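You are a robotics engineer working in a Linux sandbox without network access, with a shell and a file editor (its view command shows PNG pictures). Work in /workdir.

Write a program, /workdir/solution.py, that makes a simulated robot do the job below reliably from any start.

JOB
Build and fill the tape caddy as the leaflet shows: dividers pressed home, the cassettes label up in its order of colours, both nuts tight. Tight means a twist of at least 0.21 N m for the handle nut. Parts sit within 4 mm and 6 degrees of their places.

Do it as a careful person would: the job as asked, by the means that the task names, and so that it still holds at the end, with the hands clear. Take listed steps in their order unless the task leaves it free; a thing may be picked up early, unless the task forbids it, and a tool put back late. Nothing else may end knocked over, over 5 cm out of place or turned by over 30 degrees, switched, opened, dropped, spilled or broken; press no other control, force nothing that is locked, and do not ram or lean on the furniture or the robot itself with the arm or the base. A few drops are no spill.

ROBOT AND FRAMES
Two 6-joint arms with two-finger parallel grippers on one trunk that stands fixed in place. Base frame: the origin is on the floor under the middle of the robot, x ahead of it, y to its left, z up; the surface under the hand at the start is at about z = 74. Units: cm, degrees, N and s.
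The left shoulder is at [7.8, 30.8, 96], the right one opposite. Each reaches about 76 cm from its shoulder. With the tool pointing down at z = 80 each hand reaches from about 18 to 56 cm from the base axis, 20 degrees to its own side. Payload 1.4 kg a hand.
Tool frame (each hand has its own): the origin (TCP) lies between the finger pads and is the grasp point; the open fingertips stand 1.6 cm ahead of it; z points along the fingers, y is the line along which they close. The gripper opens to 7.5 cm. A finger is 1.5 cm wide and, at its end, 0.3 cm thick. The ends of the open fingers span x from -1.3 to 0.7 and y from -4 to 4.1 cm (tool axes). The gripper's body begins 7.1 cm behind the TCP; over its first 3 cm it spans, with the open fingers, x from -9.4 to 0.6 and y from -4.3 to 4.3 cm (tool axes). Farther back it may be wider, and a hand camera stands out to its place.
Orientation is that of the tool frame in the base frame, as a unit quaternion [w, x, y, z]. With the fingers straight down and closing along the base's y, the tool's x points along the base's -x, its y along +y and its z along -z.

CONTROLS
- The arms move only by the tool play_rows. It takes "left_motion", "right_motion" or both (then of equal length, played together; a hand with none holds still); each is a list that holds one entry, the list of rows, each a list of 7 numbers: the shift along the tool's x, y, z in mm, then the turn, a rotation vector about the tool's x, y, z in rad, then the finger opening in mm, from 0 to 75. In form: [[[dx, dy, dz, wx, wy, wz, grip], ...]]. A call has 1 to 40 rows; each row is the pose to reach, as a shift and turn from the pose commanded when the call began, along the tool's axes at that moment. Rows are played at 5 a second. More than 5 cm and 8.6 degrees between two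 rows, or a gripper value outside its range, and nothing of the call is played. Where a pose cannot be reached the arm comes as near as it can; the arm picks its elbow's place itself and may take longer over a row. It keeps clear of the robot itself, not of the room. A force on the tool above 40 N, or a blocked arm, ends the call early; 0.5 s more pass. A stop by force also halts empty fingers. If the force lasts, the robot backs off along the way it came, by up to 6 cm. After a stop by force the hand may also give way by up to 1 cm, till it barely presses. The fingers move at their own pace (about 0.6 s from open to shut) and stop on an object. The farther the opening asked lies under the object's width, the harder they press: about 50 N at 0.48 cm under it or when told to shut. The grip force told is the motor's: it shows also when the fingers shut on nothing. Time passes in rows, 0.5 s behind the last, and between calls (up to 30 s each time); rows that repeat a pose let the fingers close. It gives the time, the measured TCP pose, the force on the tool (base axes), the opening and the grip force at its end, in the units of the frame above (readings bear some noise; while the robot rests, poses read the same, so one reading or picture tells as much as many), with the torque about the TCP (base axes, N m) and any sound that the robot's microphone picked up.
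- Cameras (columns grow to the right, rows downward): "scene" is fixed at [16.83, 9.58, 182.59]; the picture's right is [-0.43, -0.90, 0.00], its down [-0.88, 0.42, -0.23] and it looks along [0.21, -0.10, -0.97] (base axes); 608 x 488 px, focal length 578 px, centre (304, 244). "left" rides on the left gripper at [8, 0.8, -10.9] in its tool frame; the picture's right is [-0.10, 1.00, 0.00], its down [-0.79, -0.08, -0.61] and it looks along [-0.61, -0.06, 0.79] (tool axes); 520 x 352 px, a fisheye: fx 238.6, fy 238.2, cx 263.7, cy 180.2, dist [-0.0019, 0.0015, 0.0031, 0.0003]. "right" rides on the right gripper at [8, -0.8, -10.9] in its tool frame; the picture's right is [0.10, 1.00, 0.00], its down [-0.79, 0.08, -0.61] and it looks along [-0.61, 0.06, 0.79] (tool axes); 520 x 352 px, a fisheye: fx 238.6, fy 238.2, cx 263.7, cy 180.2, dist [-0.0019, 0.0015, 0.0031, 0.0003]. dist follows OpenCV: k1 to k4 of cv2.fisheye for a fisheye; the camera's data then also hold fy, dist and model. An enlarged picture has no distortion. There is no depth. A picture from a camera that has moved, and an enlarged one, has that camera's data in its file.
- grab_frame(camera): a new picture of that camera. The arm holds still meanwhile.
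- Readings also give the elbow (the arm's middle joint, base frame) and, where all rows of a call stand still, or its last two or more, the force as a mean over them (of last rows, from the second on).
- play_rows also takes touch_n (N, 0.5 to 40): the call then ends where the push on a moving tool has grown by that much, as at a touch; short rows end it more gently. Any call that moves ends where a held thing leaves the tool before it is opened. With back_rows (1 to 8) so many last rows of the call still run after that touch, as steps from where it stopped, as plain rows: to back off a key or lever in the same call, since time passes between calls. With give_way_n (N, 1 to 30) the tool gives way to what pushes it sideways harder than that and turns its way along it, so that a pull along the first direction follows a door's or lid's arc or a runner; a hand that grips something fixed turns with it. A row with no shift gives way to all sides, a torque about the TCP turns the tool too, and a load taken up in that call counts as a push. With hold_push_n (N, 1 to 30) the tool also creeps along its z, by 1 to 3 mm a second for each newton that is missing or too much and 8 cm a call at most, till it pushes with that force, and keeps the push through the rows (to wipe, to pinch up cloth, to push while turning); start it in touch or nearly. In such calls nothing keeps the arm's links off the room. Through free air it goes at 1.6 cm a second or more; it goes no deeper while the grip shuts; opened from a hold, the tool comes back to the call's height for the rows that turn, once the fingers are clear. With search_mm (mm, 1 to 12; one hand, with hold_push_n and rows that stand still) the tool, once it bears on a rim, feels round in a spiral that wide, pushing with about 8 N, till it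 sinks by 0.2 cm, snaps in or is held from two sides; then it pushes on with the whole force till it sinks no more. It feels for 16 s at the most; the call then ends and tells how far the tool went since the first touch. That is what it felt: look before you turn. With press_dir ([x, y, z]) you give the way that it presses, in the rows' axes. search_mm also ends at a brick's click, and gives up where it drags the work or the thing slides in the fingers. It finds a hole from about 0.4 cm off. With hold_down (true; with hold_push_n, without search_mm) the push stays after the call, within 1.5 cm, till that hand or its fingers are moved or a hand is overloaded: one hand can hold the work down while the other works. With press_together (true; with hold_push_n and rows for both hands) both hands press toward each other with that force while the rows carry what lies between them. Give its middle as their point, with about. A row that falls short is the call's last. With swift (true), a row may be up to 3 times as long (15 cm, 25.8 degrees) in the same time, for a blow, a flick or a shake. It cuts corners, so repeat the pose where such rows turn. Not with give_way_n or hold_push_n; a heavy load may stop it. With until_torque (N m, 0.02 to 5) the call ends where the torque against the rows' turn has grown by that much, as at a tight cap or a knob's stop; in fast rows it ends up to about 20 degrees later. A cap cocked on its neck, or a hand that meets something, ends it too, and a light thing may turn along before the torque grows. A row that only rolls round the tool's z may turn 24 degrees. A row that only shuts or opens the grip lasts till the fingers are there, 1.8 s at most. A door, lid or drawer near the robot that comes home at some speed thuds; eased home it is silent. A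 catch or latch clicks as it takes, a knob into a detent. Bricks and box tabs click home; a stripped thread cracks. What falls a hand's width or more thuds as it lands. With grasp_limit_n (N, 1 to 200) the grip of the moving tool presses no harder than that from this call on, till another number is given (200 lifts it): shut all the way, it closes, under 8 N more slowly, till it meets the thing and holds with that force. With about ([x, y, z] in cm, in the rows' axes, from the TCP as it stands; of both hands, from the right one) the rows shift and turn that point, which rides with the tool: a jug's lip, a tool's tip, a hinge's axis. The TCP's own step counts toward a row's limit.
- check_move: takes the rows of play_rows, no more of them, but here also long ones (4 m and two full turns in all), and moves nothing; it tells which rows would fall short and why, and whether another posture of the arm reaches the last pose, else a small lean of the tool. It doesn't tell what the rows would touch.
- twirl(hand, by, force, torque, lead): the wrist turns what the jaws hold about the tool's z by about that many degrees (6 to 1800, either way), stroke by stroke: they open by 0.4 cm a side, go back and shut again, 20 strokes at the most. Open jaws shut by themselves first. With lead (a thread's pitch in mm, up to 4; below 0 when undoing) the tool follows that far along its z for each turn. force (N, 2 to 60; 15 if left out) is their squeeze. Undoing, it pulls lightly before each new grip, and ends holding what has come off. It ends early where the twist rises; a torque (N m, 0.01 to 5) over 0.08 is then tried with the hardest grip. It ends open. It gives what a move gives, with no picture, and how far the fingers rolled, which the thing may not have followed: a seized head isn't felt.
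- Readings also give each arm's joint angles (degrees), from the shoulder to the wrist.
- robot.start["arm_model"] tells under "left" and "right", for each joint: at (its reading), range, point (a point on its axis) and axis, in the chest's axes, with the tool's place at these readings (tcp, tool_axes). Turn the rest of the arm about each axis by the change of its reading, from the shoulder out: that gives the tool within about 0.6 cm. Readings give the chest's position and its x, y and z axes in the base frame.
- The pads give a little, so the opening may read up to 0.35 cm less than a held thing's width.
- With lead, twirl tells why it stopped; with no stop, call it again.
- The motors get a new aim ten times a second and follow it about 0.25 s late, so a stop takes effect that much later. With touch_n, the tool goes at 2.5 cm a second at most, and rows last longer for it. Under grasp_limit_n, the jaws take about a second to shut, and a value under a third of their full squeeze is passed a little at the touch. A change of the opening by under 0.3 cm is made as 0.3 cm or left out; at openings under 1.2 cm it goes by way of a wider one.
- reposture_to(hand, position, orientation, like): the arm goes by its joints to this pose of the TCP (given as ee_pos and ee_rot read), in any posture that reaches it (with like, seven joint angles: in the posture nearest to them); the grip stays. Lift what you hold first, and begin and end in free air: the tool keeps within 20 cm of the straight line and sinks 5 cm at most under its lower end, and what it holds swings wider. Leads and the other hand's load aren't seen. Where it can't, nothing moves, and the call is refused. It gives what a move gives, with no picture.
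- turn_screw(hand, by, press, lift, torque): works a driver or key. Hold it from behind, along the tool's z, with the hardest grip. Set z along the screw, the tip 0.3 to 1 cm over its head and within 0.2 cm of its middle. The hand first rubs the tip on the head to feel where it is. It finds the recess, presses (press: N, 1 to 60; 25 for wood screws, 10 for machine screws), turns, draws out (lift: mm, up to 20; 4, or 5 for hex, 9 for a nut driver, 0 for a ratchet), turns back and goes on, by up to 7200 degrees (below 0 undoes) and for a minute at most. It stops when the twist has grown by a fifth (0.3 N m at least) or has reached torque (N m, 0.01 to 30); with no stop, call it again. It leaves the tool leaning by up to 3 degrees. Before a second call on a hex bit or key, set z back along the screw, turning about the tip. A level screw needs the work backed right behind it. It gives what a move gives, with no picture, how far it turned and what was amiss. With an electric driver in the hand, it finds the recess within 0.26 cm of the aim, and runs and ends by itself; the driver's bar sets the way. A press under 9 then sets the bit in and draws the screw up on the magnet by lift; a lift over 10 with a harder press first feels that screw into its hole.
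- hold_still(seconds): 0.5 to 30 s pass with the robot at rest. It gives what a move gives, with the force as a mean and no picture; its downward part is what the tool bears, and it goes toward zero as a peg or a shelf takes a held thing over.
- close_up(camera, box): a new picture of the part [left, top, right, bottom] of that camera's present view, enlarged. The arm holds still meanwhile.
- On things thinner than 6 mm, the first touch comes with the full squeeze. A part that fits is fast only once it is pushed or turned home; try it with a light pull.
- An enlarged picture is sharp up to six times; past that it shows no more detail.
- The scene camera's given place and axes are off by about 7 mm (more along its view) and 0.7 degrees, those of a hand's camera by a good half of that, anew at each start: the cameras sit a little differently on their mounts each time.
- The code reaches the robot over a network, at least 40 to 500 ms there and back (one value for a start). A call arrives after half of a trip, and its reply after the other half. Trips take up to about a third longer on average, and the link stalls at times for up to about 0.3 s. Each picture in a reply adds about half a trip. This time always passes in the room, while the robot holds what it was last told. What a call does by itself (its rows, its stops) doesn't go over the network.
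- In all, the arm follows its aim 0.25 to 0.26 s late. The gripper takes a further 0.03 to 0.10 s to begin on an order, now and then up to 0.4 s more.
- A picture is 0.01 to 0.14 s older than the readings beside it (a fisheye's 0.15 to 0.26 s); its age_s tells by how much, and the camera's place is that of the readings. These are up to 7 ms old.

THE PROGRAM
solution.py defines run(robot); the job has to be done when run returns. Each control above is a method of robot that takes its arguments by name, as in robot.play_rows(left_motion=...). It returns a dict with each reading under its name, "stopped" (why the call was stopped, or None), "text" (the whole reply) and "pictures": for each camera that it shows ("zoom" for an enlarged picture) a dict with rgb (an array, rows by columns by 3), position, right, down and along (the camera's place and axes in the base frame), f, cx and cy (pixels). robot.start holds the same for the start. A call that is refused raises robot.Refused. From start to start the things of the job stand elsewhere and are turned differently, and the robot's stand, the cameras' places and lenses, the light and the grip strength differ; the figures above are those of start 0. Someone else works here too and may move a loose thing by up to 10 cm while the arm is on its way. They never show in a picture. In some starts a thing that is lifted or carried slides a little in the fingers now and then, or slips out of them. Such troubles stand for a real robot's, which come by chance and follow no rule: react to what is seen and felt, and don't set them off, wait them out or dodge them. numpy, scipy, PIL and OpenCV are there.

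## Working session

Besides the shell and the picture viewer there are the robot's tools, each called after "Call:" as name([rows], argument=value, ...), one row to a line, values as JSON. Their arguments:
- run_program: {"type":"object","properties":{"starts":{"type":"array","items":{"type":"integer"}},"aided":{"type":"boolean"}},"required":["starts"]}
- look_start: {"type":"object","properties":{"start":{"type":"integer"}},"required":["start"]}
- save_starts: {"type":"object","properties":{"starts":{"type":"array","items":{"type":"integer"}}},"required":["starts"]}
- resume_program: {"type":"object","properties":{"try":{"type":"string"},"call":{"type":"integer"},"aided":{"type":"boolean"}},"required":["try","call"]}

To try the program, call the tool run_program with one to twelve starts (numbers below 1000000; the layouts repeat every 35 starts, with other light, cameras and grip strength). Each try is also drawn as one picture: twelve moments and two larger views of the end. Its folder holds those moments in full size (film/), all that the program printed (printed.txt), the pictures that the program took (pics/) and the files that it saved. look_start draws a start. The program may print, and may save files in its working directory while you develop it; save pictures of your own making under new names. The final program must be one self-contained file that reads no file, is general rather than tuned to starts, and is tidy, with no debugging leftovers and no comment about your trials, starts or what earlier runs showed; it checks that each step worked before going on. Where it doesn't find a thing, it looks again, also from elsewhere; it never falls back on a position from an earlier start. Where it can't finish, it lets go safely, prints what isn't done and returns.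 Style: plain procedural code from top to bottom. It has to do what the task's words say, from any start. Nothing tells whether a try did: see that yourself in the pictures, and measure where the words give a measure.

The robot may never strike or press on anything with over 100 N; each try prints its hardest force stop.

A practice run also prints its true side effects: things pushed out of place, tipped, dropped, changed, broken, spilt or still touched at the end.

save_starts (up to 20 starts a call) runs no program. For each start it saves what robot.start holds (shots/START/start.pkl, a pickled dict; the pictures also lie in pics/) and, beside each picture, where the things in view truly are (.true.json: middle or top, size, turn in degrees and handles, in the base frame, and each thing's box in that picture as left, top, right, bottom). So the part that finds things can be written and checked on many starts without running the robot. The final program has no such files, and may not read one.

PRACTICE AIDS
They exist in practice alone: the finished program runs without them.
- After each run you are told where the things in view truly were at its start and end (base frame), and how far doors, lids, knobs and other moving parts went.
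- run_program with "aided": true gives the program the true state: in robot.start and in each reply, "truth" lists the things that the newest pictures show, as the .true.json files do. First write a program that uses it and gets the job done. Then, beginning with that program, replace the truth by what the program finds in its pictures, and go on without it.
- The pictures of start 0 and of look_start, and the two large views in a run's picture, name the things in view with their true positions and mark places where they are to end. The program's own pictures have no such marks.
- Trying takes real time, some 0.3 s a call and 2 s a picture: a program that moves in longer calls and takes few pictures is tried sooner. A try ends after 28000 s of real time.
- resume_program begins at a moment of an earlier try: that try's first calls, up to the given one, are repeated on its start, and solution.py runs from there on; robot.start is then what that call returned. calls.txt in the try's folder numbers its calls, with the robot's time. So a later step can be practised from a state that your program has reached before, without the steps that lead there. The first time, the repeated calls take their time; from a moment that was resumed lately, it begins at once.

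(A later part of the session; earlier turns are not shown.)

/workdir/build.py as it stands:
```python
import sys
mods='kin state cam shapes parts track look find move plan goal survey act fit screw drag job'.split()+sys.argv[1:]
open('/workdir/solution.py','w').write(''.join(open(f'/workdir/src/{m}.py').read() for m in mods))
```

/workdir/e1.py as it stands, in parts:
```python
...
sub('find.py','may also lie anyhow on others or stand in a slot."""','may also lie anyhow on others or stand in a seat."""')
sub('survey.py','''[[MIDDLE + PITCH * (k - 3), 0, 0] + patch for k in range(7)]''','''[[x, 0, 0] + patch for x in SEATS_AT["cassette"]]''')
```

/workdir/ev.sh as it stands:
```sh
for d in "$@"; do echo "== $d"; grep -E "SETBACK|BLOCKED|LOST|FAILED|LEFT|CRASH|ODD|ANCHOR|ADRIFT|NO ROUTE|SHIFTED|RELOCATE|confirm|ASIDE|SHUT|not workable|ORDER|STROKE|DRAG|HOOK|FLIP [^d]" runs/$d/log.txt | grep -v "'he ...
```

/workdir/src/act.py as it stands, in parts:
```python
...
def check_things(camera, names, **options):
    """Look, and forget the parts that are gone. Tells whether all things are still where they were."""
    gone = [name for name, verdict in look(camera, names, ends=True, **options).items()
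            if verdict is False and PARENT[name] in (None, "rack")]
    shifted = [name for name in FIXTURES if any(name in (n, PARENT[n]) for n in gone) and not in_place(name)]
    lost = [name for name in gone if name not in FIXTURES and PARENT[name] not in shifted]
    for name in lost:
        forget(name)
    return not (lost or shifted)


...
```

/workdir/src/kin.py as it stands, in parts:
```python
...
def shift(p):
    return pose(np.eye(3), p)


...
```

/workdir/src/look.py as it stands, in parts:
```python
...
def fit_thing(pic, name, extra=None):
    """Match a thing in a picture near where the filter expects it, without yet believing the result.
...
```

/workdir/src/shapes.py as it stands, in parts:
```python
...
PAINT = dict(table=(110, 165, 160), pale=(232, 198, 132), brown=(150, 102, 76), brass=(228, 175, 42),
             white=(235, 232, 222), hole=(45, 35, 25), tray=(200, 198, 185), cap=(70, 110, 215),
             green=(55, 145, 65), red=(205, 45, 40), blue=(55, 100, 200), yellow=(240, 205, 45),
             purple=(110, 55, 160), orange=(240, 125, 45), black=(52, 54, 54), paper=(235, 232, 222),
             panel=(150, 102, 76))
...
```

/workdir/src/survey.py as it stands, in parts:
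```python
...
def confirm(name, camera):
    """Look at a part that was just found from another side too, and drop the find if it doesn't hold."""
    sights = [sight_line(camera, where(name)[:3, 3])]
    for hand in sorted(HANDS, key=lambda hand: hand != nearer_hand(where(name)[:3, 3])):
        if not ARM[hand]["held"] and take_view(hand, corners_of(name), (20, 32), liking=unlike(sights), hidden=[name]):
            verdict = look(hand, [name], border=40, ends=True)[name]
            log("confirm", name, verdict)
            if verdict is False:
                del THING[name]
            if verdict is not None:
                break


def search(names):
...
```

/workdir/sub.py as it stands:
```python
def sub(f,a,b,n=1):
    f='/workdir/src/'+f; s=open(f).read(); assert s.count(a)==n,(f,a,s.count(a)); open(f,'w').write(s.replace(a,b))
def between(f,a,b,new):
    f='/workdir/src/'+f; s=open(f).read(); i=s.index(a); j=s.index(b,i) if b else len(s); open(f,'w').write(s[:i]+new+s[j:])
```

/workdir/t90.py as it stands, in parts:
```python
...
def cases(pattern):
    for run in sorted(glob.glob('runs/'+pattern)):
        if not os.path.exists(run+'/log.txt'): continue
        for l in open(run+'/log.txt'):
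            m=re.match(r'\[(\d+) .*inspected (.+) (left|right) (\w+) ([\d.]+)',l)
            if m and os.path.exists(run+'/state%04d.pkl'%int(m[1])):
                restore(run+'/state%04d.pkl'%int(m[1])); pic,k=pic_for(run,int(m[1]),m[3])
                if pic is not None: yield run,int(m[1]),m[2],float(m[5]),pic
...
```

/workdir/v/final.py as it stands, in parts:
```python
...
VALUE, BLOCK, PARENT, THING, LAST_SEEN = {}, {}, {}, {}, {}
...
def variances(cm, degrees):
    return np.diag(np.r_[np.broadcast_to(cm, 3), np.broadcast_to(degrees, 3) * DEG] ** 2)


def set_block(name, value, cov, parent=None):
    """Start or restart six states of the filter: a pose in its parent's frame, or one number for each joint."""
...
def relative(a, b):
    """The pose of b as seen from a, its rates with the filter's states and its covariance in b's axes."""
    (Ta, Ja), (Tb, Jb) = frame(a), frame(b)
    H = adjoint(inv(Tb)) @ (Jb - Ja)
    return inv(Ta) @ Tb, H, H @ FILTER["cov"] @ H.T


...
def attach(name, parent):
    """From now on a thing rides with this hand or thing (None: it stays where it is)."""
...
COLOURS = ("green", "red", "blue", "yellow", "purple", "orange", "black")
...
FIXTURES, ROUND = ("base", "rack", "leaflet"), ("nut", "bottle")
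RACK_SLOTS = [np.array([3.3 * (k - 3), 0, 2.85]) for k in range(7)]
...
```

View /workdir/v/m.jpg

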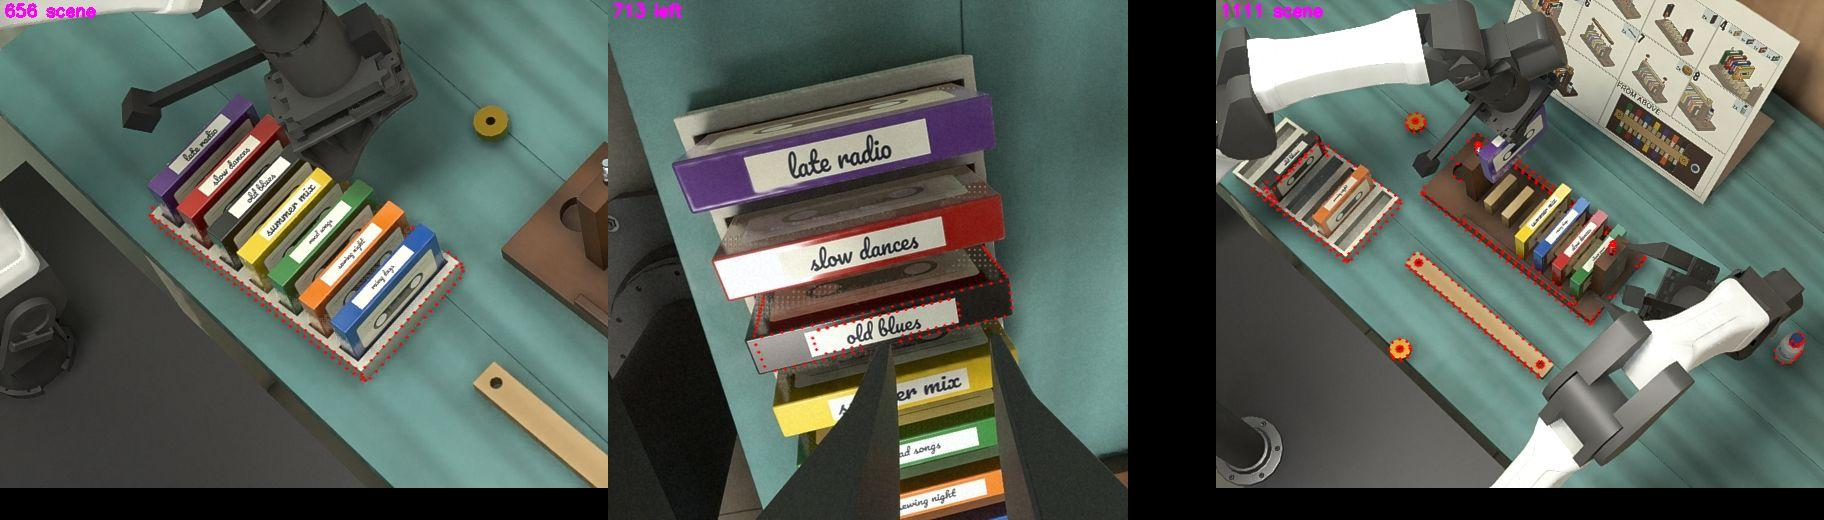

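```bash
cd /workdir && grep -n "PAINT =" -A6 src/shapes.py; cat runs/03[5-7]_*/log.txt | awk '$4=="track" && $7=="share" {k=$5=="scene"?"scene":"hand"; n[$6" "k]++; s[$6" "k]+=$8; if($8<0.5)l[$6" "k]++; if($8<0.4&&$9>27)f[$6" "k]++} END{for(k in n) print k,n[k],s[k]/n[k],l[k]+0,f[k]+0}' | sort; cat > t92.py <<'EOF'
exec(open('t90.py').read().split("if __name__")[0])
opts=[PAINT['black'],None,(60,55,50),(90,85,80)]; R=[]
for run,n,name,old,pic in cases('03[56]_*'):
    if name!='black': continue
    seat=THING[name]['seat']; r=[]
    for o in opts:
        PAINT.pop('black',None)
        if o: PAINT['black']=o
        for T in (seat,seat@shift([0.8,0.8,0])):
            set_block(name,T,variances([0.1,0.2,0.1],[1,2,1]),'base'); r.append(fit_thing(pic,name)['share'])
    R.append(r); print(run,np.round(r,2))
print(np.mean(R,0))
EOF
export OMP_NUM_THREADS=1 OPENBLAS_NUM_THREADS=1; python t92.py
```

```text
5:PAINT = dict(table=(110, 165, 160), pale=(232, 198, 132), brown=(150, 102, 76), brass=(228, 175, 42),
6-             white=(235, 232, 222), hole=(45, 35, 25), tray=(200, 198, 185), cap=(70, 110, 215),
7-             green=(55, 145, 65), red=(205, 45, 40), blue=(55, 100, 200), yellow=(240, 205, 45),
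8-             purple=(110, 55, 160), orange=(240, 125, 45), black=(52, 54, 54), paper=(235, 232, 222),
9-             panel=(150, 102, 76))
10-
11-
base hand 2815 0.855711 28 12
base scene 2554 0.869594 144 143
black hand 406 0.841527 7 3
black scene 54 0.77787 5 2
blue hand 302 0.877341 4 1
blue scene 35 0.885 2 1
bottle hand 328 0.853777 2 0
bottle scene 1103 0.897098 42 12
green hand 260 0.861854 1 1
green scene 35 0.783743 4 2
handle hand 304 0.946026 0 0
handle scene 1247 0.943993 75 72
leaflet hand 5 0.816 0 0
leaflet scene 17 0.850824 1 1
orange hand 363 0.870231 3 1
orange scene 34 0.752029 5 4
purple hand 286 0.865797 2 0
purple scene 28 0.769143 3 3
rack hand 264 0.893644 2 0
rack scene 1423 0.870543 88 82
red hand 279 0.887692 1 1
red scene 35 0.7802 3 2
yellow hand 329 0.864252 2 1
yellow scene 29 0.787345 2 2
runs/035_start35 [0.71 0.3  0.85 0.46 0.71 0.3  0.72 0.33]
runs/035_start36 [0.88 0.47 0.9  0.65 0.88 0.48 0.82 0.46]
runs/035_start39 [0.79 0.25 0.98 0.38 0.79 0.19 0.82 0.17]
runs/035_start45 [0.93 0.18 0.97 0.42 0.93 0.18 0.94 0.18]
runs/035_start53 [0.8  0.2  0.98 0.42 0.8  0.19 0.9  0.15]
runs/036_start37 [0.91 0.3  0.98 0.54 0.91 0.3  0.86 0.28]
runs/036_start38 [0.7  0.69 0.93 0.49 0.71 0.64 0.73 0.66]
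runs/036_start42 [0.94 0.44 0.97 0.42 0.87 0.4  0.84 0.42]
runs/036_start44 [0.81 0.35 0.98 0.5  0.75 0.27 0.9  0.3 ]
runs/036_start46 [0.74 0.69 0.9  0.76 0.74 0.7  0.69 0.67]
runs/036_start47 [0.66 0.33 0.97 0.47 0.75 0.32 0.79 0.37]
runs/036_start48 [0.88 0.48 0.96 0.65 0.88 0.46 0.85 0.53]
runs/036_start49 [0.71 0.33 1.   0.54 0.72 0.32 0.79 0.29]
runs/036_start50 [0.89 0.34 0.98 0.7  0.91 0.32 0.87 0.34]
runs/036_start51 [0.88 0.56 0.94 0.58 0.88 0.56 0.87 0.59]
runs/036_start52 [0.78 0.27 0.88 0.54 0.78 0.29 0.76 0.34]
[0.814 0.387 0.949 0.533 0.813 0.371 0.822 0.38 ]
```

```bash
cd /workdir && cat > e4.py <<'EOF'
from sub import *
sub('act.py','''    lost = [name for name in gone if name not in FIXTURES and PARENT[name] not in shifted]
''','''    lost = [name for name in gone if name not in FIXTURES and PARENT[name] not in shifted
            and (name in names or PARENT[name] is None)]
''')
sub('survey.py','''            if verdict is False:
                del THING[name]
            if verdict is not None:
''','''            if verdict is False:
                del THING[name]
            elif name in COLOURS and np.linalg.norm(relative("rack", name)[0][:3, 3] - RACK_SLOTS, axis=1).min() < 0.8:
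                attach(name, "rack")
            if verdict is not None:
''')
EOF
python e4.py; python build.py devrun devjob
```

```text
(no output)
```

Call:
run_program(starts=[70,71,72,73,74,75,76,77,78,80,81,82])

```text
start 70: the program ran to its end; ended at 2307 s after 1750 calls; force stops 0; side effects: none; picture: runs/039_start70/film.png
truly, at the start (base frame, cm): caddy base middle [45.0, -1.0, 81.7], turned -90.0 degrees; caddy upright middle [44.5, -25.1, 79.2], turned -116.0 degrees; caddy upright middle [44.5, -33.1, 79.2], turned -112.0 degrees; caddy handle middle [32.9, -5.9, 74.8], turned 80.0 degrees; head cleaner bottle middle [31.7, -24.2, 77.7], turned -170.0 degrees; green cassette middle [36.6, 28.6, 78.0], turned -83.0 degrees; red cassette middle [35.3, 38.4, 78.0], turned -83.0 degrees; blue cassette middle [37.4, 22.0, 78.0], turned -83.0 degrees; yellow cassette middle [36.1, 31.8, 78.0], turned -83.0 degrees; purple cassette middle [34.9, 41.6, 78.0], turned -83.0 degrees; orange cassette middle [37.0, 25.3, 78.0], turned -83.0 degrees; black cassette middle [35.7, 35.1, 78.0], turned -83.0 degrees; tape divider middle [38.0, -24.4, 74.7], turned 0.0 degrees; tape divider middle [54.5, -38.0, 74.7], turned 166.0 degrees; tape divider middle [31.2, -31.5, 74.7], turned -102.0 degrees; tape divider middle [57.1, 4.8, 74.7], turned 44.0 degrees
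truly, at the end (base frame, cm): caddy base middle [45.0, -1.0, 81.7], turned -90.0 degrees; caddy upright middle [45.0, 13.4, 81.2], turned -90.0 degrees; caddy upright middle [45.0, -10.7, 81.2], turned -90.0 degrees; caddy handle middle [45.0, 1.3, 87.3], turned 90.0 degrees; head cleaner bottle middle [45.0, -14.7, 78.4], turned -175.0 degrees; green cassette middle [45.0, 11.4, 79.4], turned -90.0 degrees; red cassette middle [45.1, 8.1, 79.4], turned -90.0 degrees; blue cassette middle [45.1, 4.7, 79.4], turned -90.0 degrees; yellow cassette middle [45.1, 1.3, 79.4], turned -90.0 degrees; purple cassette middle [45.2, -2.0, 79.4], turned -90.0 degrees; orange cassette middle [45.0, -5.2, 79.4], turned -90.0 degrees; black cassette middle [45.0, -8.8, 79.4], turned -90.0 degrees; tape divider middle [45.0, -7.0, 77.9], turned 90.0 degrees; handle nut middle [45.0, -10.6, 88.8], turned 151.0 degrees; handle nut middle [45.0, 13.4, 88.8], turned 89.0 degrees; tape holder middle [36.1, 31.8, 75.2], turned -83.0 degrees

start 71: the program ran to its end; ended at 3196 s after 1898 calls; force stops 0; side effects: none; picture: runs/039_start71/film.png
truly, at the start (base frame, cm): caddy base middle [57.0, -5.8, 81.7], turned -87.0 degrees; caddy upright middle [38.0, -28.2, 79.2], turned 154.0 degrees; caddy upright middle [59.1, -29.6, 79.2], turned 69.0 degrees; caddy handle middle [40.8, -9.4, 74.8], turned 77.0 degrees; head cleaner bottle middle [53.0, -42.7, 77.7], turned 93.0 degrees; green cassette middle [43.8, 23.8, 78.0], turned -86.0 degrees; red cassette middle [43.1, 33.7, 78.0], turned -86.0 degrees; blue cassette middle [44.3, 17.2, 78.0], turned -86.0 degrees; yellow cassette middle [43.6, 27.1, 78.0], turned -86.0 degrees; purple cassette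 middle [42.9, 37.0, 78.0], turned -86.0 degrees; orange cassette middle [44.1, 20.5, 78.0], turned -86.0 degrees; black cassette middle [43.4, 30.4, 78.0], turned -86.0 degrees; tape divider middle [38.7, -49.0, 74.7], turned 63.0 degrees; tape divider middle [59.6, -38.5, 74.7], turned 9.0 degrees; tape divider middle [39.0, -40.5, 74.7], turned -103.0 degrees; tape divider middle [50.5, -28.1, 74.7], turned 96.0 degrees
truly, at the end (base frame, cm): caddy base middle [51.8, -8.3, 81.7], turned -88.0 degrees; caddy upright middle [51.4, 6.1, 81.2], turned 92.0 degrees; caddy upright middle [52.1, -17.9, 81.2], turned 92.0 degrees; caddy handle middle [51.7, -6.0, 87.3], turned 92.0 degrees; head cleaner bottle middle [52.2, -21.9, 78.4], turned -69.0 degrees; green cassette middle [51.5, 4.1, 79.4], turned -88.0 degrees; red cassette middle [51.5, 0.7, 79.4], turned -88.0 degrees; blue cassette middle [51.6, -2.5, 79.4], turned -88.0 degrees; yellow cassette middle [51.7, -5.9, 79.4], turned -88.0 degrees; purple cassette middle [51.9, -9.2, 79.4], turned -88.0 degrees; orange cassette middle [51.9, -12.6, 79.4], turned -88.0 degrees; black cassette middle [52.1, -16.0, 79.4], turned -88.0 degrees; tape divider middle [51.8, -7.6, 77.9], turned 92.0 degrees; tape divider middle [51.7, -4.3, 77.9], turned 93.0 degrees; tape divider middle [52.0, -14.3, 77.9], turned 92.0 degrees; tape divider middle [51.9, -11.0, 77.9], turned -87.0 degrees

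start 72: the program ran to its end; ended at 3286 s after 1965 calls; force stops 0; side effects: none; picture: runs/039_start72/film.png
truly, at the start (base frame, cm): caddy base middle [63.5, 17.1, 81.7], turned -87.0 degrees; caddy upright middle [47.7, -34.0, 79.2], turned 90.0 degrees; caddy upright middle [60.7, -21.9, 79.2], turned -44.0 degrees; caddy handle middle [40.6, 6.6, 74.8], turned -91.0 degrees; head cleaner bottle middle [47.3, 7.0, 77.7], turned 116.0 degrees; green cassette middle [42.1, 34.8, 78.0], turned -93.0 degrees; red cassette middle [42.5, 44.7, 78.0], turned -93.0 degrees; blue cassette middle [41.8, 28.2, 78.0], turned -93.0 degrees; yellow cassette middle [42.2, 38.1, 78.0], turned -93.0 degrees; purple cassette middle [42.7, 48.0, 78.0], turned -93.0 degrees; orange cassette middle [41.9, 31.5, 78.0], turned -93.0 degrees; black cassette middle [42.4, 41.4, 78.0], turned -93.0 degrees; tape divider middle [51.2, -9.7, 74.7], turned 41.0 degrees; tape divider middle [53.5, -22.2, 74.7], turned 171.0 degrees; tape divider middle [73.4, -19.2, 74.7], turned 111.0 degrees; tape divider middle [37.1, -13.3, 74.7], turned 17.0 degrees
truly, at the end (base frame, cm): caddy base middle [54.7, 8.9, 81.7], turned -90.0 degrees; caddy upright middle [54.7, -0.8, 81.2], turned 90.0 degrees; caddy upright middle [54.6, 23.3, 81.2], turned 91.0 degrees; caddy handle middle [54.8, 11.2, 87.3], turned 90.0 degrees; head cleaner bottle middle [54.8, -4.7, 78.4], turned -41.0 degrees; green cassette middle [54.8, 21.4, 79.4], turned -89.0 degrees; red cassette middle [54.6, 18.0, 79.4], turned -89.0 degrees; blue cassette middle [54.7, 14.6, 79.4], turned -90.0 degrees; yellow cassette middle [54.7, 11.3, 79.4], turned -90.0 degrees; purple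 cassette middle [54.7, 7.9, 79.4], turned -89.0 degrees; orange cassette middle [54.7, 4.5, 79.4], turned -90.0 degrees; black cassette middle [54.7, 1.3, 79.4], turned -90.0 degrees; tape divider middle [54.7, 2.9, 77.9], turned 90.0 degrees; tape divider middle [54.7, 12.9, 77.9], turned -90.0 degrees; tape divider middle [54.7, 6.2, 77.9], turned -90.0 degrees; tape divider middle [54.7, 19.6, 77.9], turned 91.0 degrees

start 73: the program ran to its end; ended at 2712 s after 1727 calls; force stops 0; side effects: none; picture: runs/039_start73/film.png
truly, at the start (base frame, cm): caddy base middle [50.0, -1.0, 81.7], turned -90.0 degrees; caddy upright middle [40.1, -27.3, 79.2], turned 140.0 degrees; caddy upright middle [43.6, -52.3, 79.2], turned -58.0 degrees; caddy handle middle [35.1, 0.1, 74.8], turned 71.0 degrees; head cleaner bottle middle [46.2, -30.3, 77.7], turned 162.0 degrees; green cassette middle [40.5, 28.1, 78.0], turned -113.0 degrees; red cassette middle [44.4, 37.2, 78.0], turned -113.0 degrees; blue cassette middle [37.9, 22.1, 78.0], turned -113.0 degrees; yellow cassette middle [41.8, 31.2, 78.0], turned -113.0 degrees; purple cassette middle [45.7, 40.3, 78.0], turned -113.0 degrees; orange cassette middle [39.2, 25.1, 78.0], turned -113.0 degrees; black cassette middle [43.1, 34.2, 78.0], turned -113.0 degrees; tape divider middle [35.8, -19.0, 74.7], turned 74.0 degrees; tape divider middle [56.4, -27.3, 74.7], turned -132.0 degrees; tape divider middle [44.1, -38.0, 74.7], turned -79.0 degrees; tape divider middle [65.1, -25.4, 74.7], turned -16.0 degrees
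truly, at the end (base frame, cm): caddy base middle [49.8, -1.0, 81.7], turned -92.0 degrees; caddy upright middle [50.3, 13.5, 81.2], turned 88.0 degrees; caddy upright middle [49.5, -10.7, 81.2], turned -92.0 degrees; caddy handle middle [49.9, 1.4, 87.3], turned -91.0 degrees; head cleaner bottle middle [49.3, -14.6, 78.4], turned -180.0 degrees; green cassette middle [50.2, 11.3, 79.4], turned -92.0 degrees; red cassette middle [50.0, 8.2, 79.4], turned -91.0 degrees; blue cassette middle [49.9, 4.8, 79.4], turned -92.0 degrees; yellow cassette middle [49.9, 1.4, 79.4], turned -92.0 degrees; purple cassette middle [49.8, -1.8, 79.4], turned -91.0 degrees; orange cassette middle [49.6, -5.4, 79.4], turned -92.0 degrees; black cassette middle [49.6, -8.8, 79.4], turned -92.0 degrees; tape divider middle [50.1, 9.8, 77.9], turned 89.0 degrees; tape divider middle [49.9, -0.3, 77.9], turned 89.0 degrees; tape divider middle [49.8, -3.6, 77.9], turned -92.0 degrees; tape divider middle [50.0, 3.1, 77.9], turned -92.0 degrees

start 74: the program ran to its end; ended at 1477 s after 932 calls; force stops 0; side effects: none; picture: runs/039_start74/film.png
truly, at the start (base frame, cm): caddy base middle [54.7, -0.2, 81.7], turned -59.0 degrees; caddy upright middle [57.1, -50.0, 79.2], turned 145.0 degrees; caddy upright middle [57.0, -40.8, 79.2], turned -91.0 degrees; caddy handle middle [37.5, -1.0, 74.8], turned -90.0 degrees; head cleaner bottle middle [67.3, -29.1, 77.7], turned -156.0 degrees; green cassette middle [39.4, 28.6, 78.0], turned -85.0 degrees; red cassette middle [38.6, 38.5, 78.0], turned -85.0 degrees; blue cassette middle [40.0, 22.1, 78.0], turned -85.0 degrees; yellow cassette middle [39.2, 31.9, 78.0], turned -85.0 degrees; purple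 cassette middle [38.4, 41.8, 78.0], turned -85.0 degrees; orange cassette middle [39.7, 25.4, 78.0], turned -85.0 degrees; black cassette middle [38.9, 35.2, 78.0], turned -85.0 degrees; tape divider middle [36.1, -38.5, 74.7], turned 66.0 degrees; tape divider middle [32.3, -5.3, 74.7], turned -21.0 degrees; tape divider middle [40.9, -30.2, 74.7], turned 35.0 degrees; tape divider middle [48.0, -39.9, 74.7], turned -101.0 degrees
truly, at the end (base frame, cm): caddy base middle [53.9, 0.7, 81.7], turned -58.0 degrees; caddy upright middle [59.1, -7.4, 81.2], turned 122.0 degrees; caddy upright middle [46.3, 13.0, 81.2], turned -58.0 degrees; caddy handle middle [37.5, -1.0, 74.8], turned -90.0 degrees; head cleaner bottle middle [67.3, -29.1, 77.7], turned -156.0 degrees; green cassette middle [47.4, 11.3, 79.4], turned 122.0 degrees; red cassette middle [49.2, 8.4, 79.4], turned -58.0 degrees; blue cassette middle [50.8, 5.7, 79.4], turned -58.0 degrees; yellow cassette middle [52.5, 2.6, 79.4], turned 123.0 degrees; purple cassette middle [44.8, -4.6, 79.1], turned -56.0 degrees; orange cassette middle [39.7, 25.4, 78.0], turned -85.0 degrees; black cassette middle [38.9, 35.2, 78.0], turned -85.0 degrees; tape divider middle [53.5, 1.3, 77.9], turned 122.0 degrees; tape divider middle [48.2, 9.8, 77.9], turned 122.0 degrees; tape divider middle [49.9, 7.0, 77.9], turned -58.0 degrees; tape divider middle [57.1, -4.3, 77.9], turned 122.0 degrees
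LEFT ['purple']

start 75: the program ran to its end; ended at 2493 s after 1856 calls; force stops 0; side effects: none; picture: runs/039_start75/film.png
truly, at the start (base frame, cm): caddy base middle [54.4, -0.7, 81.7], turned -89.0 degrees; caddy upright middle [37.8, -25.8, 79.2], turned 113.0 degrees; caddy upright middle [50.3, -39.9, 79.2], turned -125.0 degrees; caddy handle middle [43.3, 0.3, 74.8], turned -88.0 degrees; head cleaner bottle middle [65.6, 5.9, 77.7], turned 110.0 degrees; green cassette middle [50.1, 26.3, 78.0], turned -91.0 degrees; red cassette middle [50.2, 36.2, 78.0], turned -91.0 degrees; blue cassette middle [50.0, 19.7, 78.0], turned -91.0 degrees; yellow cassette middle [50.1, 29.6, 78.0], turned -91.0 degrees; purple cassette middle [50.2, 39.5, 78.0], turned -91.0 degrees; orange cassette middle [50.0, 23.0, 78.0], turned -91.0 degrees; black cassette middle [50.1, 32.9, 78.0], turned -91.0 degrees; tape divider middle [36.8, -11.6, 74.7], turned 22.0 degrees; tape divider middle [40.5, -42.5, 74.7], turned -117.0 degrees; tape divider middle [67.3, -22.8, 74.7], turned 84.0 degrees; tape divider middle [66.4, -31.6, 74.7], turned -121.0 degrees
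truly, at the end (base frame, cm): caddy base middle [54.4, -0.7, 81.7], turned -88.0 degrees; caddy upright middle [54.1, 13.7, 81.2], turned 92.0 degrees; caddy upright middle [54.7, -10.4, 81.2], turned -89.0 degrees; caddy handle middle [54.4, 1.8, 87.3], turned -88.0 degrees; head cleaner bottle middle [54.7, -14.3, 78.4], turned 117.0 degrees; green cassette middle [54.2, 11.7, 79.4], turned -88.0 degrees; red cassette middle [54.3, 8.3, 79.4], turned -88.0 degrees; blue cassette middle [54.2, 5.1, 79.4], turned -88.0 degrees; yellow cassette middle [54.5, 1.7, 79.4], turned -88.0 degrees; purple cassette middle [54.6, -1.7, 79.4], turned -88.0 degrees; orange cassette middle [54.5, -5.0, 79.4], turned -88.0 degrees; black cassette middle [54.7, -8.5, 79.4], turned -89.0 degrees; tape divider middle [54.6, -6.7, 77.9], turned -89.0 degrees; tape divider middle [54.5, -3.3, 77.9], turned 92.0 degrees; handle nut middle [54.0, 13.7, 88.8], turned -27.0 degrees; handle nut middle [54.7, -10.3, 88.8], turned 36.0 degrees

start 76: the program ran to its end; ended at 2265 s after 1500 calls; force stops 0; side effects: none; picture: runs/039_start76/film.png
truly, at the start (base frame, cm): caddy base middle [48.4, -1.7, 81.7], turned -89.0 degrees; caddy upright middle [55.7, -25.3, 79.2], turned 61.0 degrees; caddy upright middle [63.8, -28.1, 79.2], turned -27.0 degrees; caddy handle middle [36.8, -9.1, 74.8], turned -98.0 degrees; head cleaner bottle middle [45.6, -29.4, 77.7], turned 74.0 degrees; green cassette middle [38.5, 31.7, 78.0], turned -86.0 degrees; red cassette middle [37.7, 41.5, 78.0], turned -86.0 degrees; blue cassette middle [39.0, 25.1, 78.0], turned -86.0 degrees; yellow cassette middle [38.2, 35.0, 78.0], turned -86.0 degrees; purple cassette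 middle [37.5, 44.8, 78.0], turned -86.0 degrees; orange cassette middle [38.7, 28.4, 78.0], turned -86.0 degrees; black cassette middle [38.0, 38.2, 78.0], turned -86.0 degrees; tape divider middle [42.6, -37.1, 74.7], turned 64.0 degrees; tape divider middle [64.2, -13.4, 74.7], turned -164.0 degrees; tape divider middle [58.7, -38.8, 74.7], turned -91.0 degrees; tape divider middle [42.2, -48.1, 74.7], turned 94.0 degrees
truly, at the end (base frame, cm): caddy base middle [48.3, -1.8, 81.7], turned -89.0 degrees; caddy upright middle [48.1, 12.6, 81.2], turned 91.0 degrees; caddy upright middle [48.5, -11.5, 81.2], turned -89.0 degrees; caddy handle middle [48.3, 0.7, 87.3], turned -89.0 degrees; head cleaner bottle middle [48.5, -15.5, 78.4], turned 98.0 degrees; green cassette middle [48.1, 10.5, 79.4], turned -89.0 degrees; red cassette middle [48.1, 7.3, 79.4], turned -89.0 degrees; blue cassette middle [48.2, 3.9, 79.4], turned -89.0 degrees; yellow cassette middle [48.3, 0.6, 79.4], turned -89.0 degrees; purple cassette middle [48.2, -2.7, 79.4], turned -89.0 degrees; orange cassette middle [48.5, -6.1, 79.4], turned -88.0 degrees; black cassette middle [48.3, -9.5, 79.4], turned -89.0 degrees; tape divider middle [48.4, -4.4, 77.9], turned -89.0 degrees; tape divider middle [48.4, -7.8, 77.9], turned -89.0 degrees; handle nut middle [48.5, -11.4, 88.8], turned -164.0 degrees; handle nut middle [48.1, 12.6, 88.8], turned -72.0 degrees

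start 77: the program ran to its end; ended at 2239 s after 1599 calls; force stops 0; side effects: none; picture: runs/039_start77/film.png
truly, at the start (base frame, cm): caddy base middle [48.7, 2.5, 81.7], turned -92.0 degrees; caddy upright middle [54.5, -20.1, 79.2], turned -11.0 degrees; caddy upright middle [61.2, -27.2, 79.2], turned 58.0 degrees; caddy handle middle [34.8, 1.6, 74.8], turned -96.0 degrees; head cleaner bottle middle [35.3, -21.4, 77.7], turned 7.0 degrees; green cassette middle [41.0, 35.3, 78.0], turned -77.0 degrees; red cassette middle [38.8, 45.0, 78.0], turned -77.0 degrees; blue cassette middle [42.6, 28.9, 78.0], turned -77.0 degrees; yellow cassette middle [40.3, 38.6, 78.0], turned -77.0 degrees; purple cassette middle [38.0, 48.2, 78.0], turned -77.0 degrees; orange cassette middle [41.8, 32.1, 78.0], turned -77.0 degrees; black cassette middle [39.5, 41.8, 78.0], turned -77.0 degrees; tape divider middle [35.6, -16.4, 74.7], turned 87.0 degrees; tape divider middle [45.3, -21.8, 74.7], turned 16.0 degrees; tape divider middle [36.1, -29.2, 74.7], turned -21.0 degrees; tape divider middle [49.8, -31.7, 74.7], turned -119.0 degrees
truly, at the end (base frame, cm): caddy base middle [48.6, 2.5, 81.7], turned -93.0 degrees; caddy upright middle [49.3, 17.0, 81.2], turned -93.0 degrees; caddy upright middle [48.2, -7.1, 81.2], turned 87.0 degrees; caddy handle middle [48.7, 4.9, 87.3], turned 87.0 degrees; head cleaner bottle middle [47.8, -11.1, 78.4], turned -86.0 degrees; green cassette middle [49.2, 14.9, 79.4], turned -93.0 degrees; red cassette middle [48.9, 11.5, 79.4], turned -93.0 degrees; blue cassette middle [48.8, 8.3, 79.4], turned -93.0 degrees; yellow cassette middle [48.6, 5.0, 79.4], turned -93.0 degrees; purple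 cassette middle [48.5, 1.5, 79.4], turned -93.0 degrees; orange cassette middle [48.4, -1.9, 79.4], turned -92.0 degrees; black cassette middle [48.1, -5.2, 79.4], turned -93.0 degrees; tape divider middle [48.4, -0.1, 77.9], turned -92.0 degrees; tape divider middle [48.3, -3.5, 77.9], turned 87.0 degrees; handle nut middle [49.2, 16.9, 88.8], turned 125.0 degrees; handle nut middle [48.1, -7.1, 88.8], turned 132.0 degrees

start 78: the program ran to its end; ended at 2424 s after 1750 calls; force stops 0; side effects: none; picture: runs/039_start78/film.png
truly, at the start (base frame, cm): caddy base middle [55.6, -6.0, 81.7], turned 78.0 degrees; caddy upright middle [43.8, -30.9, 79.2], turned -173.0 degrees; caddy upright middle [62.8, -29.1, 79.2], turned -105.0 degrees; caddy handle middle [40.6, -4.4, 74.8], turned -91.0 degrees; head cleaner bottle middle [45.8, -37.5, 77.7], turned 123.0 degrees; green cassette middle [41.6, 27.2, 78.0], turned -82.0 degrees; red cassette middle [40.2, 37.0, 78.0], turned -82.0 degrees; blue cassette middle [42.6, 20.6, 78.0], turned -82.0 degrees; yellow cassette middle [41.2, 30.4, 78.0], turned -82.0 degrees; purple cassette middle [39.7, 40.2, 78.0], turned -82.0 degrees; orange cassette middle [42.1, 23.9, 78.0], turned -82.0 degrees; black cassette middle [40.7, 33.7, 78.0], turned -82.0 degrees; tape divider middle [34.4, -13.6, 74.7], turned -20.0 degrees; tape divider middle [35.6, -37.5, 74.7], turned -124.0 degrees; tape divider middle [53.4, -48.3, 74.7], turned -96.0 degrees; tape divider middle [56.1, -39.1, 74.7], turned 125.0 degrees
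truly, at the end (base frame, cm): caddy base middle [54.9, -5.1, 81.7], turned 81.0 degrees; caddy upright middle [52.7, -19.4, 81.2], turned -99.0 degrees; caddy upright middle [56.5, 4.4, 81.2], turned -99.0 degrees; caddy handle middle [54.6, -7.4, 87.3], turned -99.0 degrees; head cleaner bottle middle [57.1, 8.3, 78.4], turned -162.0 degrees; green cassette middle [53.1, -17.6, 79.4], turned -99.0 degrees; red cassette middle [53.6, -14.1, 79.4], turned -99.0 degrees; blue cassette middle [54.1, -10.9, 79.4], turned -99.0 degrees; yellow cassette middle [54.7, -7.6, 79.4], turned -99.0 degrees; purple cassette middle [55.0, -4.3, 79.4], turned -99.0 degrees; orange cassette middle [55.5, -0.9, 79.4], turned -99.0 degrees; black cassette middle [56.2, 2.4, 79.4], turned -99.0 degrees; tape divider middle [55.3, -2.5, 77.9], turned 82.0 degrees; tape divider middle [53.8, -12.5, 77.9], turned -98.0 degrees; tape divider middle [53.3, -15.8, 77.9], turned 82.0 degrees; tape divider middle [54.3, -9.2, 77.9], turned -98.0 degrees

start 80: the program ran to its end; ended at 2671 s after 1739 calls; force stops 0; side effects: none; picture: runs/039_start80/film.png
truly, at the start (base frame, cm): caddy base middle [54.7, 4.9, 81.7], turned -75.0 degrees; caddy upright middle [45.2, -38.8, 79.2], turned 152.0 degrees; caddy upright middle [29.5, -46.9, 79.2], turned 18.0 degrees; caddy handle middle [32.5, 5.1, 74.8], turned 116.0 degrees; head cleaner bottle middle [48.0, -28.0, 77.7], turned 167.0 degrees; green cassette middle [34.6, 28.3, 78.0], turned -93.0 degrees; red cassette middle [35.2, 38.2, 78.0], turned -93.0 degrees; blue cassette middle [34.2, 21.7, 78.0], turned -93.0 degrees; yellow cassette middle [34.8, 31.6, 78.0], turned -93.0 degrees;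 purple cassette middle [35.4, 41.4, 78.0], turned -93.0 degrees; orange cassette middle [34.4, 25.0, 78.0], turned -93.0 degrees; black cassette middle [35.0, 34.9, 78.0], turned -93.0 degrees; tape divider middle [45.8, -48.5, 74.7], turned 54.0 degrees; tape divider middle [50.2, -21.0, 74.7], turned 120.0 degrees; tape divider middle [26.4, -18.3, 74.7], turned -9.0 degrees; tape divider middle [40.8, -19.9, 74.7], turned -147.0 degrees
truly, at the end (base frame, cm): caddy base middle [53.7, 4.4, 81.7], turned -80.0 degrees; caddy upright middle [51.2, 18.6, 81.2], turned 100.0 degrees; caddy upright middle [55.4, -5.1, 81.2], turned 100.0 degrees; caddy handle middle [53.2, 6.6, 87.3], turned 100.0 degrees; head cleaner bottle middle [56.3, -9.0, 78.4], turned 173.0 degrees; green cassette middle [51.5, 16.7, 79.4], turned -80.0 degrees; red cassette middle [52.1, 13.3, 79.4], turned -80.0 degrees; blue cassette middle [52.7, 10.0, 79.4], turned -80.0 degrees; yellow cassette middle [53.3, 6.7, 79.4], turned -80.0 degrees; purple cassette middle [53.9, 3.4, 79.4], turned -80.0 degrees; orange cassette middle [54.6, 0.1, 79.4], turned -80.0 degrees; black cassette middle [55.1, -3.2, 79.4], turned -80.0 degrees; tape divider middle [54.8, -1.5, 77.9], turned 100.0 degrees; tape divider middle [53.0, 8.4, 77.9], turned 100.0 degrees; tape divider middle [54.2, 1.8, 77.9], turned 100.0 degrees; tape divider middle [53.6, 5.1, 77.9], turned -80.0 degrees

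start 81: the program ran to its end; ended at 394 s after 238 calls; force stops 0; side effects: none; picture: runs/039_start81/film.png
truly, at the start (base frame, cm): caddy base middle [50.8, 11.8, 81.7], turned -89.0 degrees; caddy upright middle [61.5, -21.3, 79.2], turned 107.0 degrees; caddy upright middle [56.4, -34.6, 79.2], turned -85.0 degrees; caddy handle middle [66.0, 13.6, 74.8], turned 89.0 degrees; head cleaner bottle middle [50.7, -15.0, 77.7], turned 47.0 degrees; green cassette middle [45.1, 42.0, 78.0], turned -85.0 degrees; red cassette middle [44.3, 51.9, 78.0], turned -85.0 degrees; blue cassette middle [45.6, 35.4, 78.0], turned -85.0 degrees; yellow cassette middle [44.8, 45.3, 78.0], turned -85.0 degrees; purple cassette middle [44.0, 55.2, 78.0], turned -85.0 degrees; orange cassette middle [45.4, 38.7, 78.0], turned -85.0 degrees; black cassette middle [44.6, 48.6, 78.0], turned -85.0 degrees; tape divider middle [40.1, -9.8, 74.7], turned 111.0 degrees; tape divider middle [60.7, -12.4, 74.7], turned 147.0 degrees; tape divider middle [46.5, -34.2, 74.7], turned -7.0 degrees; tape divider middle [36.8, 17.3, 74.7], turned -174.0 degrees
truly, at the end (base frame, cm): caddy base middle [50.8, 11.9, 81.7], turned -89.0 degrees; caddy upright middle [61.5, -21.3, 79.2], turned 107.0 degrees; caddy upright middle [56.4, -34.6, 79.2], turned -85.0 degrees; caddy handle middle [61.9, 45.2, 74.8], turned -120.0 degrees; head cleaner bottle middle [50.7, -15.0, 77.7], turned 47.0 degrees; green cassette middle [45.1, 42.0, 78.0], turned -85.0 degrees; red cassette middle [44.3, 51.9, 78.0], turned -85.0 degrees; blue cassette middle [45.6, 35.4, 78.0], turned -85.0 degrees; yellow cassette middle [44.8, 45.3, 78.0], turned -85.0 degrees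; purple cassette middle [44.0, 55.2, 78.0], turned -85.0 degrees; orange cassette middle [45.4, 38.7, 78.0], turned -85.0 degrees; black cassette middle [44.6, 48.6, 78.0], turned -85.0 degrees; tape divider middle [40.1, -9.8, 74.7], turned 111.0 degrees; tape divider middle [38.0, 3.2, 74.7], turned -141.0 degrees; tape divider middle [46.5, -34.2, 74.7], turned -7.0 degrees; tape divider middle [50.6, 22.6, 77.9], turned -89.0 degrees
LEFT ['divider 2', 'divider 3', 'divider 4', 'divider 5', 'divider 6']

start 82: the program ran to its end; ended at 2331 s after 1733 calls; force stops 0; side effects: none; picture: runs/039_start82/film.png
truly, at the start (base frame, cm): caddy base middle [52.2, 7.9, 81.7], turned -88.0 degrees; caddy upright middle [56.0, -13.9, 79.2], turned 19.0 degrees; caddy upright middle [60.6, -40.6, 79.2], turned 163.0 degrees; caddy handle middle [37.5, 10.4, 74.8], turned 101.0 degrees; head cleaner bottle middle [48.5, -21.6, 77.7], turned 38.0 degrees; green cassette middle [40.5, 36.5, 78.0], turned -87.0 degrees; red cassette middle [40.0, 46.4, 78.0], turned -87.0 degrees; blue cassette middle [40.9, 29.9, 78.0], turned -87.0 degrees; yellow cassette middle [40.3, 39.8, 78.0], turned -87.0 degrees; purple cassette middle [39.8, 49.7, 78.0], turned -87.0 degrees; orange cassette middle [40.7, 33.2, 78.0], turned -87.0 degrees; black cassette middle [40.1, 43.1, 78.0], turned -87.0 degrees; tape divider middle [45.4, -28.1, 74.7], turned 81.0 degrees; tape divider middle [38.9, -36.3, 74.7], turned 57.0 degrees; tape divider middle [38.6, -19.0, 74.7], turned 91.0 degrees; tape divider middle [64.8, -11.0, 74.7], turned -36.0 degrees
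truly, at the end (base frame, cm): caddy base middle [52.2, 7.9, 81.7], turned -88.0 degrees; caddy upright middle [51.6, 22.4, 81.2], turned 93.0 degrees; caddy upright middle [52.6, -1.7, 81.2], turned -88.0 degrees; caddy handle middle [52.1, 10.4, 87.3], turned -87.0 degrees; head cleaner bottle middle [52.9, -5.7, 78.4], turned -160.0 degrees; green cassette middle [51.8, 20.3, 79.4], turned -87.0 degrees; red cassette middle [51.7, 17.0, 79.4], turned -88.0 degrees; blue cassette middle [51.9, 13.7, 79.4], turned -88.0 degrees; yellow cassette middle [52.1, 10.3, 79.4], turned -88.0 degrees; purple cassette middle [52.1, 7.0, 79.4], turned -87.0 degrees; orange cassette middle [52.3, 3.6, 79.4], turned -88.0 degrees; black cassette middle [52.5, 0.2, 79.4], turned -87.0 degrees; tape divider middle [52.1, 8.6, 77.9], turned -87.0 degrees; tape divider middle [52.4, 1.9, 77.9], turned -88.0 degrees; tape divider middle [52.3, 5.3, 77.9], turned -88.0 degrees; handle nut middle [52.6, -1.7, 88.8], turned 40.0 degrees
```

```bash
cd /workdir; ./ev.sh 039_start74 039_start81 | cut -c1-130 | uniq -f3 | head -70; ls runs/039_start{74,81} | grep state | tr '\n' ' '
```

```text
== 039_start74
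[51 95s 13] ORDER ok missing []
[487 754s 51] BLOCKED divider 4 2.07
[906 1338s 83] play_rows ODD {'heard': 'pop'}
[906 1338s 83] ASIDE [-2.99 -1.17]
[906 1338s 83] BLOCKED purple 1.8
[910 1342s 85] SHIFTED base
[912 1347s 85] SETBACK fit
[913 1347s 100] RELOCATE base scene [0.75 0.75 0.75 0.75 0.75 0.75 0.75 0.75 0.75 0.75 0.75 0.75]
[914 1369s 104] NO ROUTE left
[923 1369s 160] FAILED purple
[923 1369s 160] ASIDE PLAN purple []
[923 1369s 161] ASIDE PLAN purple [('left', 1.7, [45.0, -10.5, 77.4])]
[923 1369s 164] NO ROUTE left
[924 1369s 169] ASIDE PLAN purple [('left', 1.7, [45.0, -10.5, 77.4])]
[924 1369s 172] NO ROUTE left
[925 1369s 175] LEFT ['purple']
[925 1369s 175] ASIDE PLAN purple []
[925 1369s 176] ASIDE PLAN purple [('left', 1.7, [45.0, -10.5, 77.4])]
[925 1369s 179] NO ROUTE left
[926 1369s 185] ASIDE PLAN purple [('left', 1.7, [45.0, -10.5, 77.4])]
[926 1369s 188] NO ROUTE left
== 039_start81
[42 72s 11] ORDER ok missing []
[42 72s 11] SHUT IN handle
[42 72s 11] HOOK handle [-5.1   0.19 -0.  ] ('left', [[-0.03, -0.87, 0.48, 68.12], [-0.99, -0.03, -0.13, 25.74], [0.13, -0.48, -0.
[54 92s 12] LOST handle
[60 101s 14] confirm handle True
[60 101s 14] SHUT IN handle
[60 101s 15] HOOK handle [-2.52 -1.81  0.  ] ('left', [[-0.02, -0.91, 0.41, 64.2], [-0.99, -0.02, -0.12, 26.22], [0.12, -0.41, -0.
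[70 117s 15] LOST handle
[77 130s 18] confirm handle True
[77 130s 18] SHUT IN handle
[77 130s 18] HOOK handle [-0.46 -4.07  0.  ] ('left', [[-0.63, 0.67, 0.4, 61.16], [0.68, 0.72, -0.13, 26.65], [-0.37, 0.2, -0.91, 
[88 148s 19] LOST handle
[94 159s 22] confirm handle True
[94 159s 22] SHUT IN handle
[94 159s 22] ASIDE PLAN handle [('left', 2.6, [61.5, 45.0, 74.8])]
[226 354s 36] not workable
[226 354s 38] ASIDE PLAN divider 4 []
[226 354s 43] FAILED divider 4
[226 354s 43] ASIDE PLAN divider 4 []
[226 354s 48] LEFT ['divider 2', 'divider 3', 'divider 4', 'divider 5', 'divider 6']
[226 354s 48] ASIDE PLAN divider 4 []
state0051.pkl state0121.pkl state0198.pkl state0279.pkl state0354.pkl state0422.pkl state0511.pkl state0575.pkl state0636.pkl state0699.pkl state0752.pkl state0814.pkl state0874.pkl state0932.pkl state0042.pkl state0206.pkl state0238.pkl 
```

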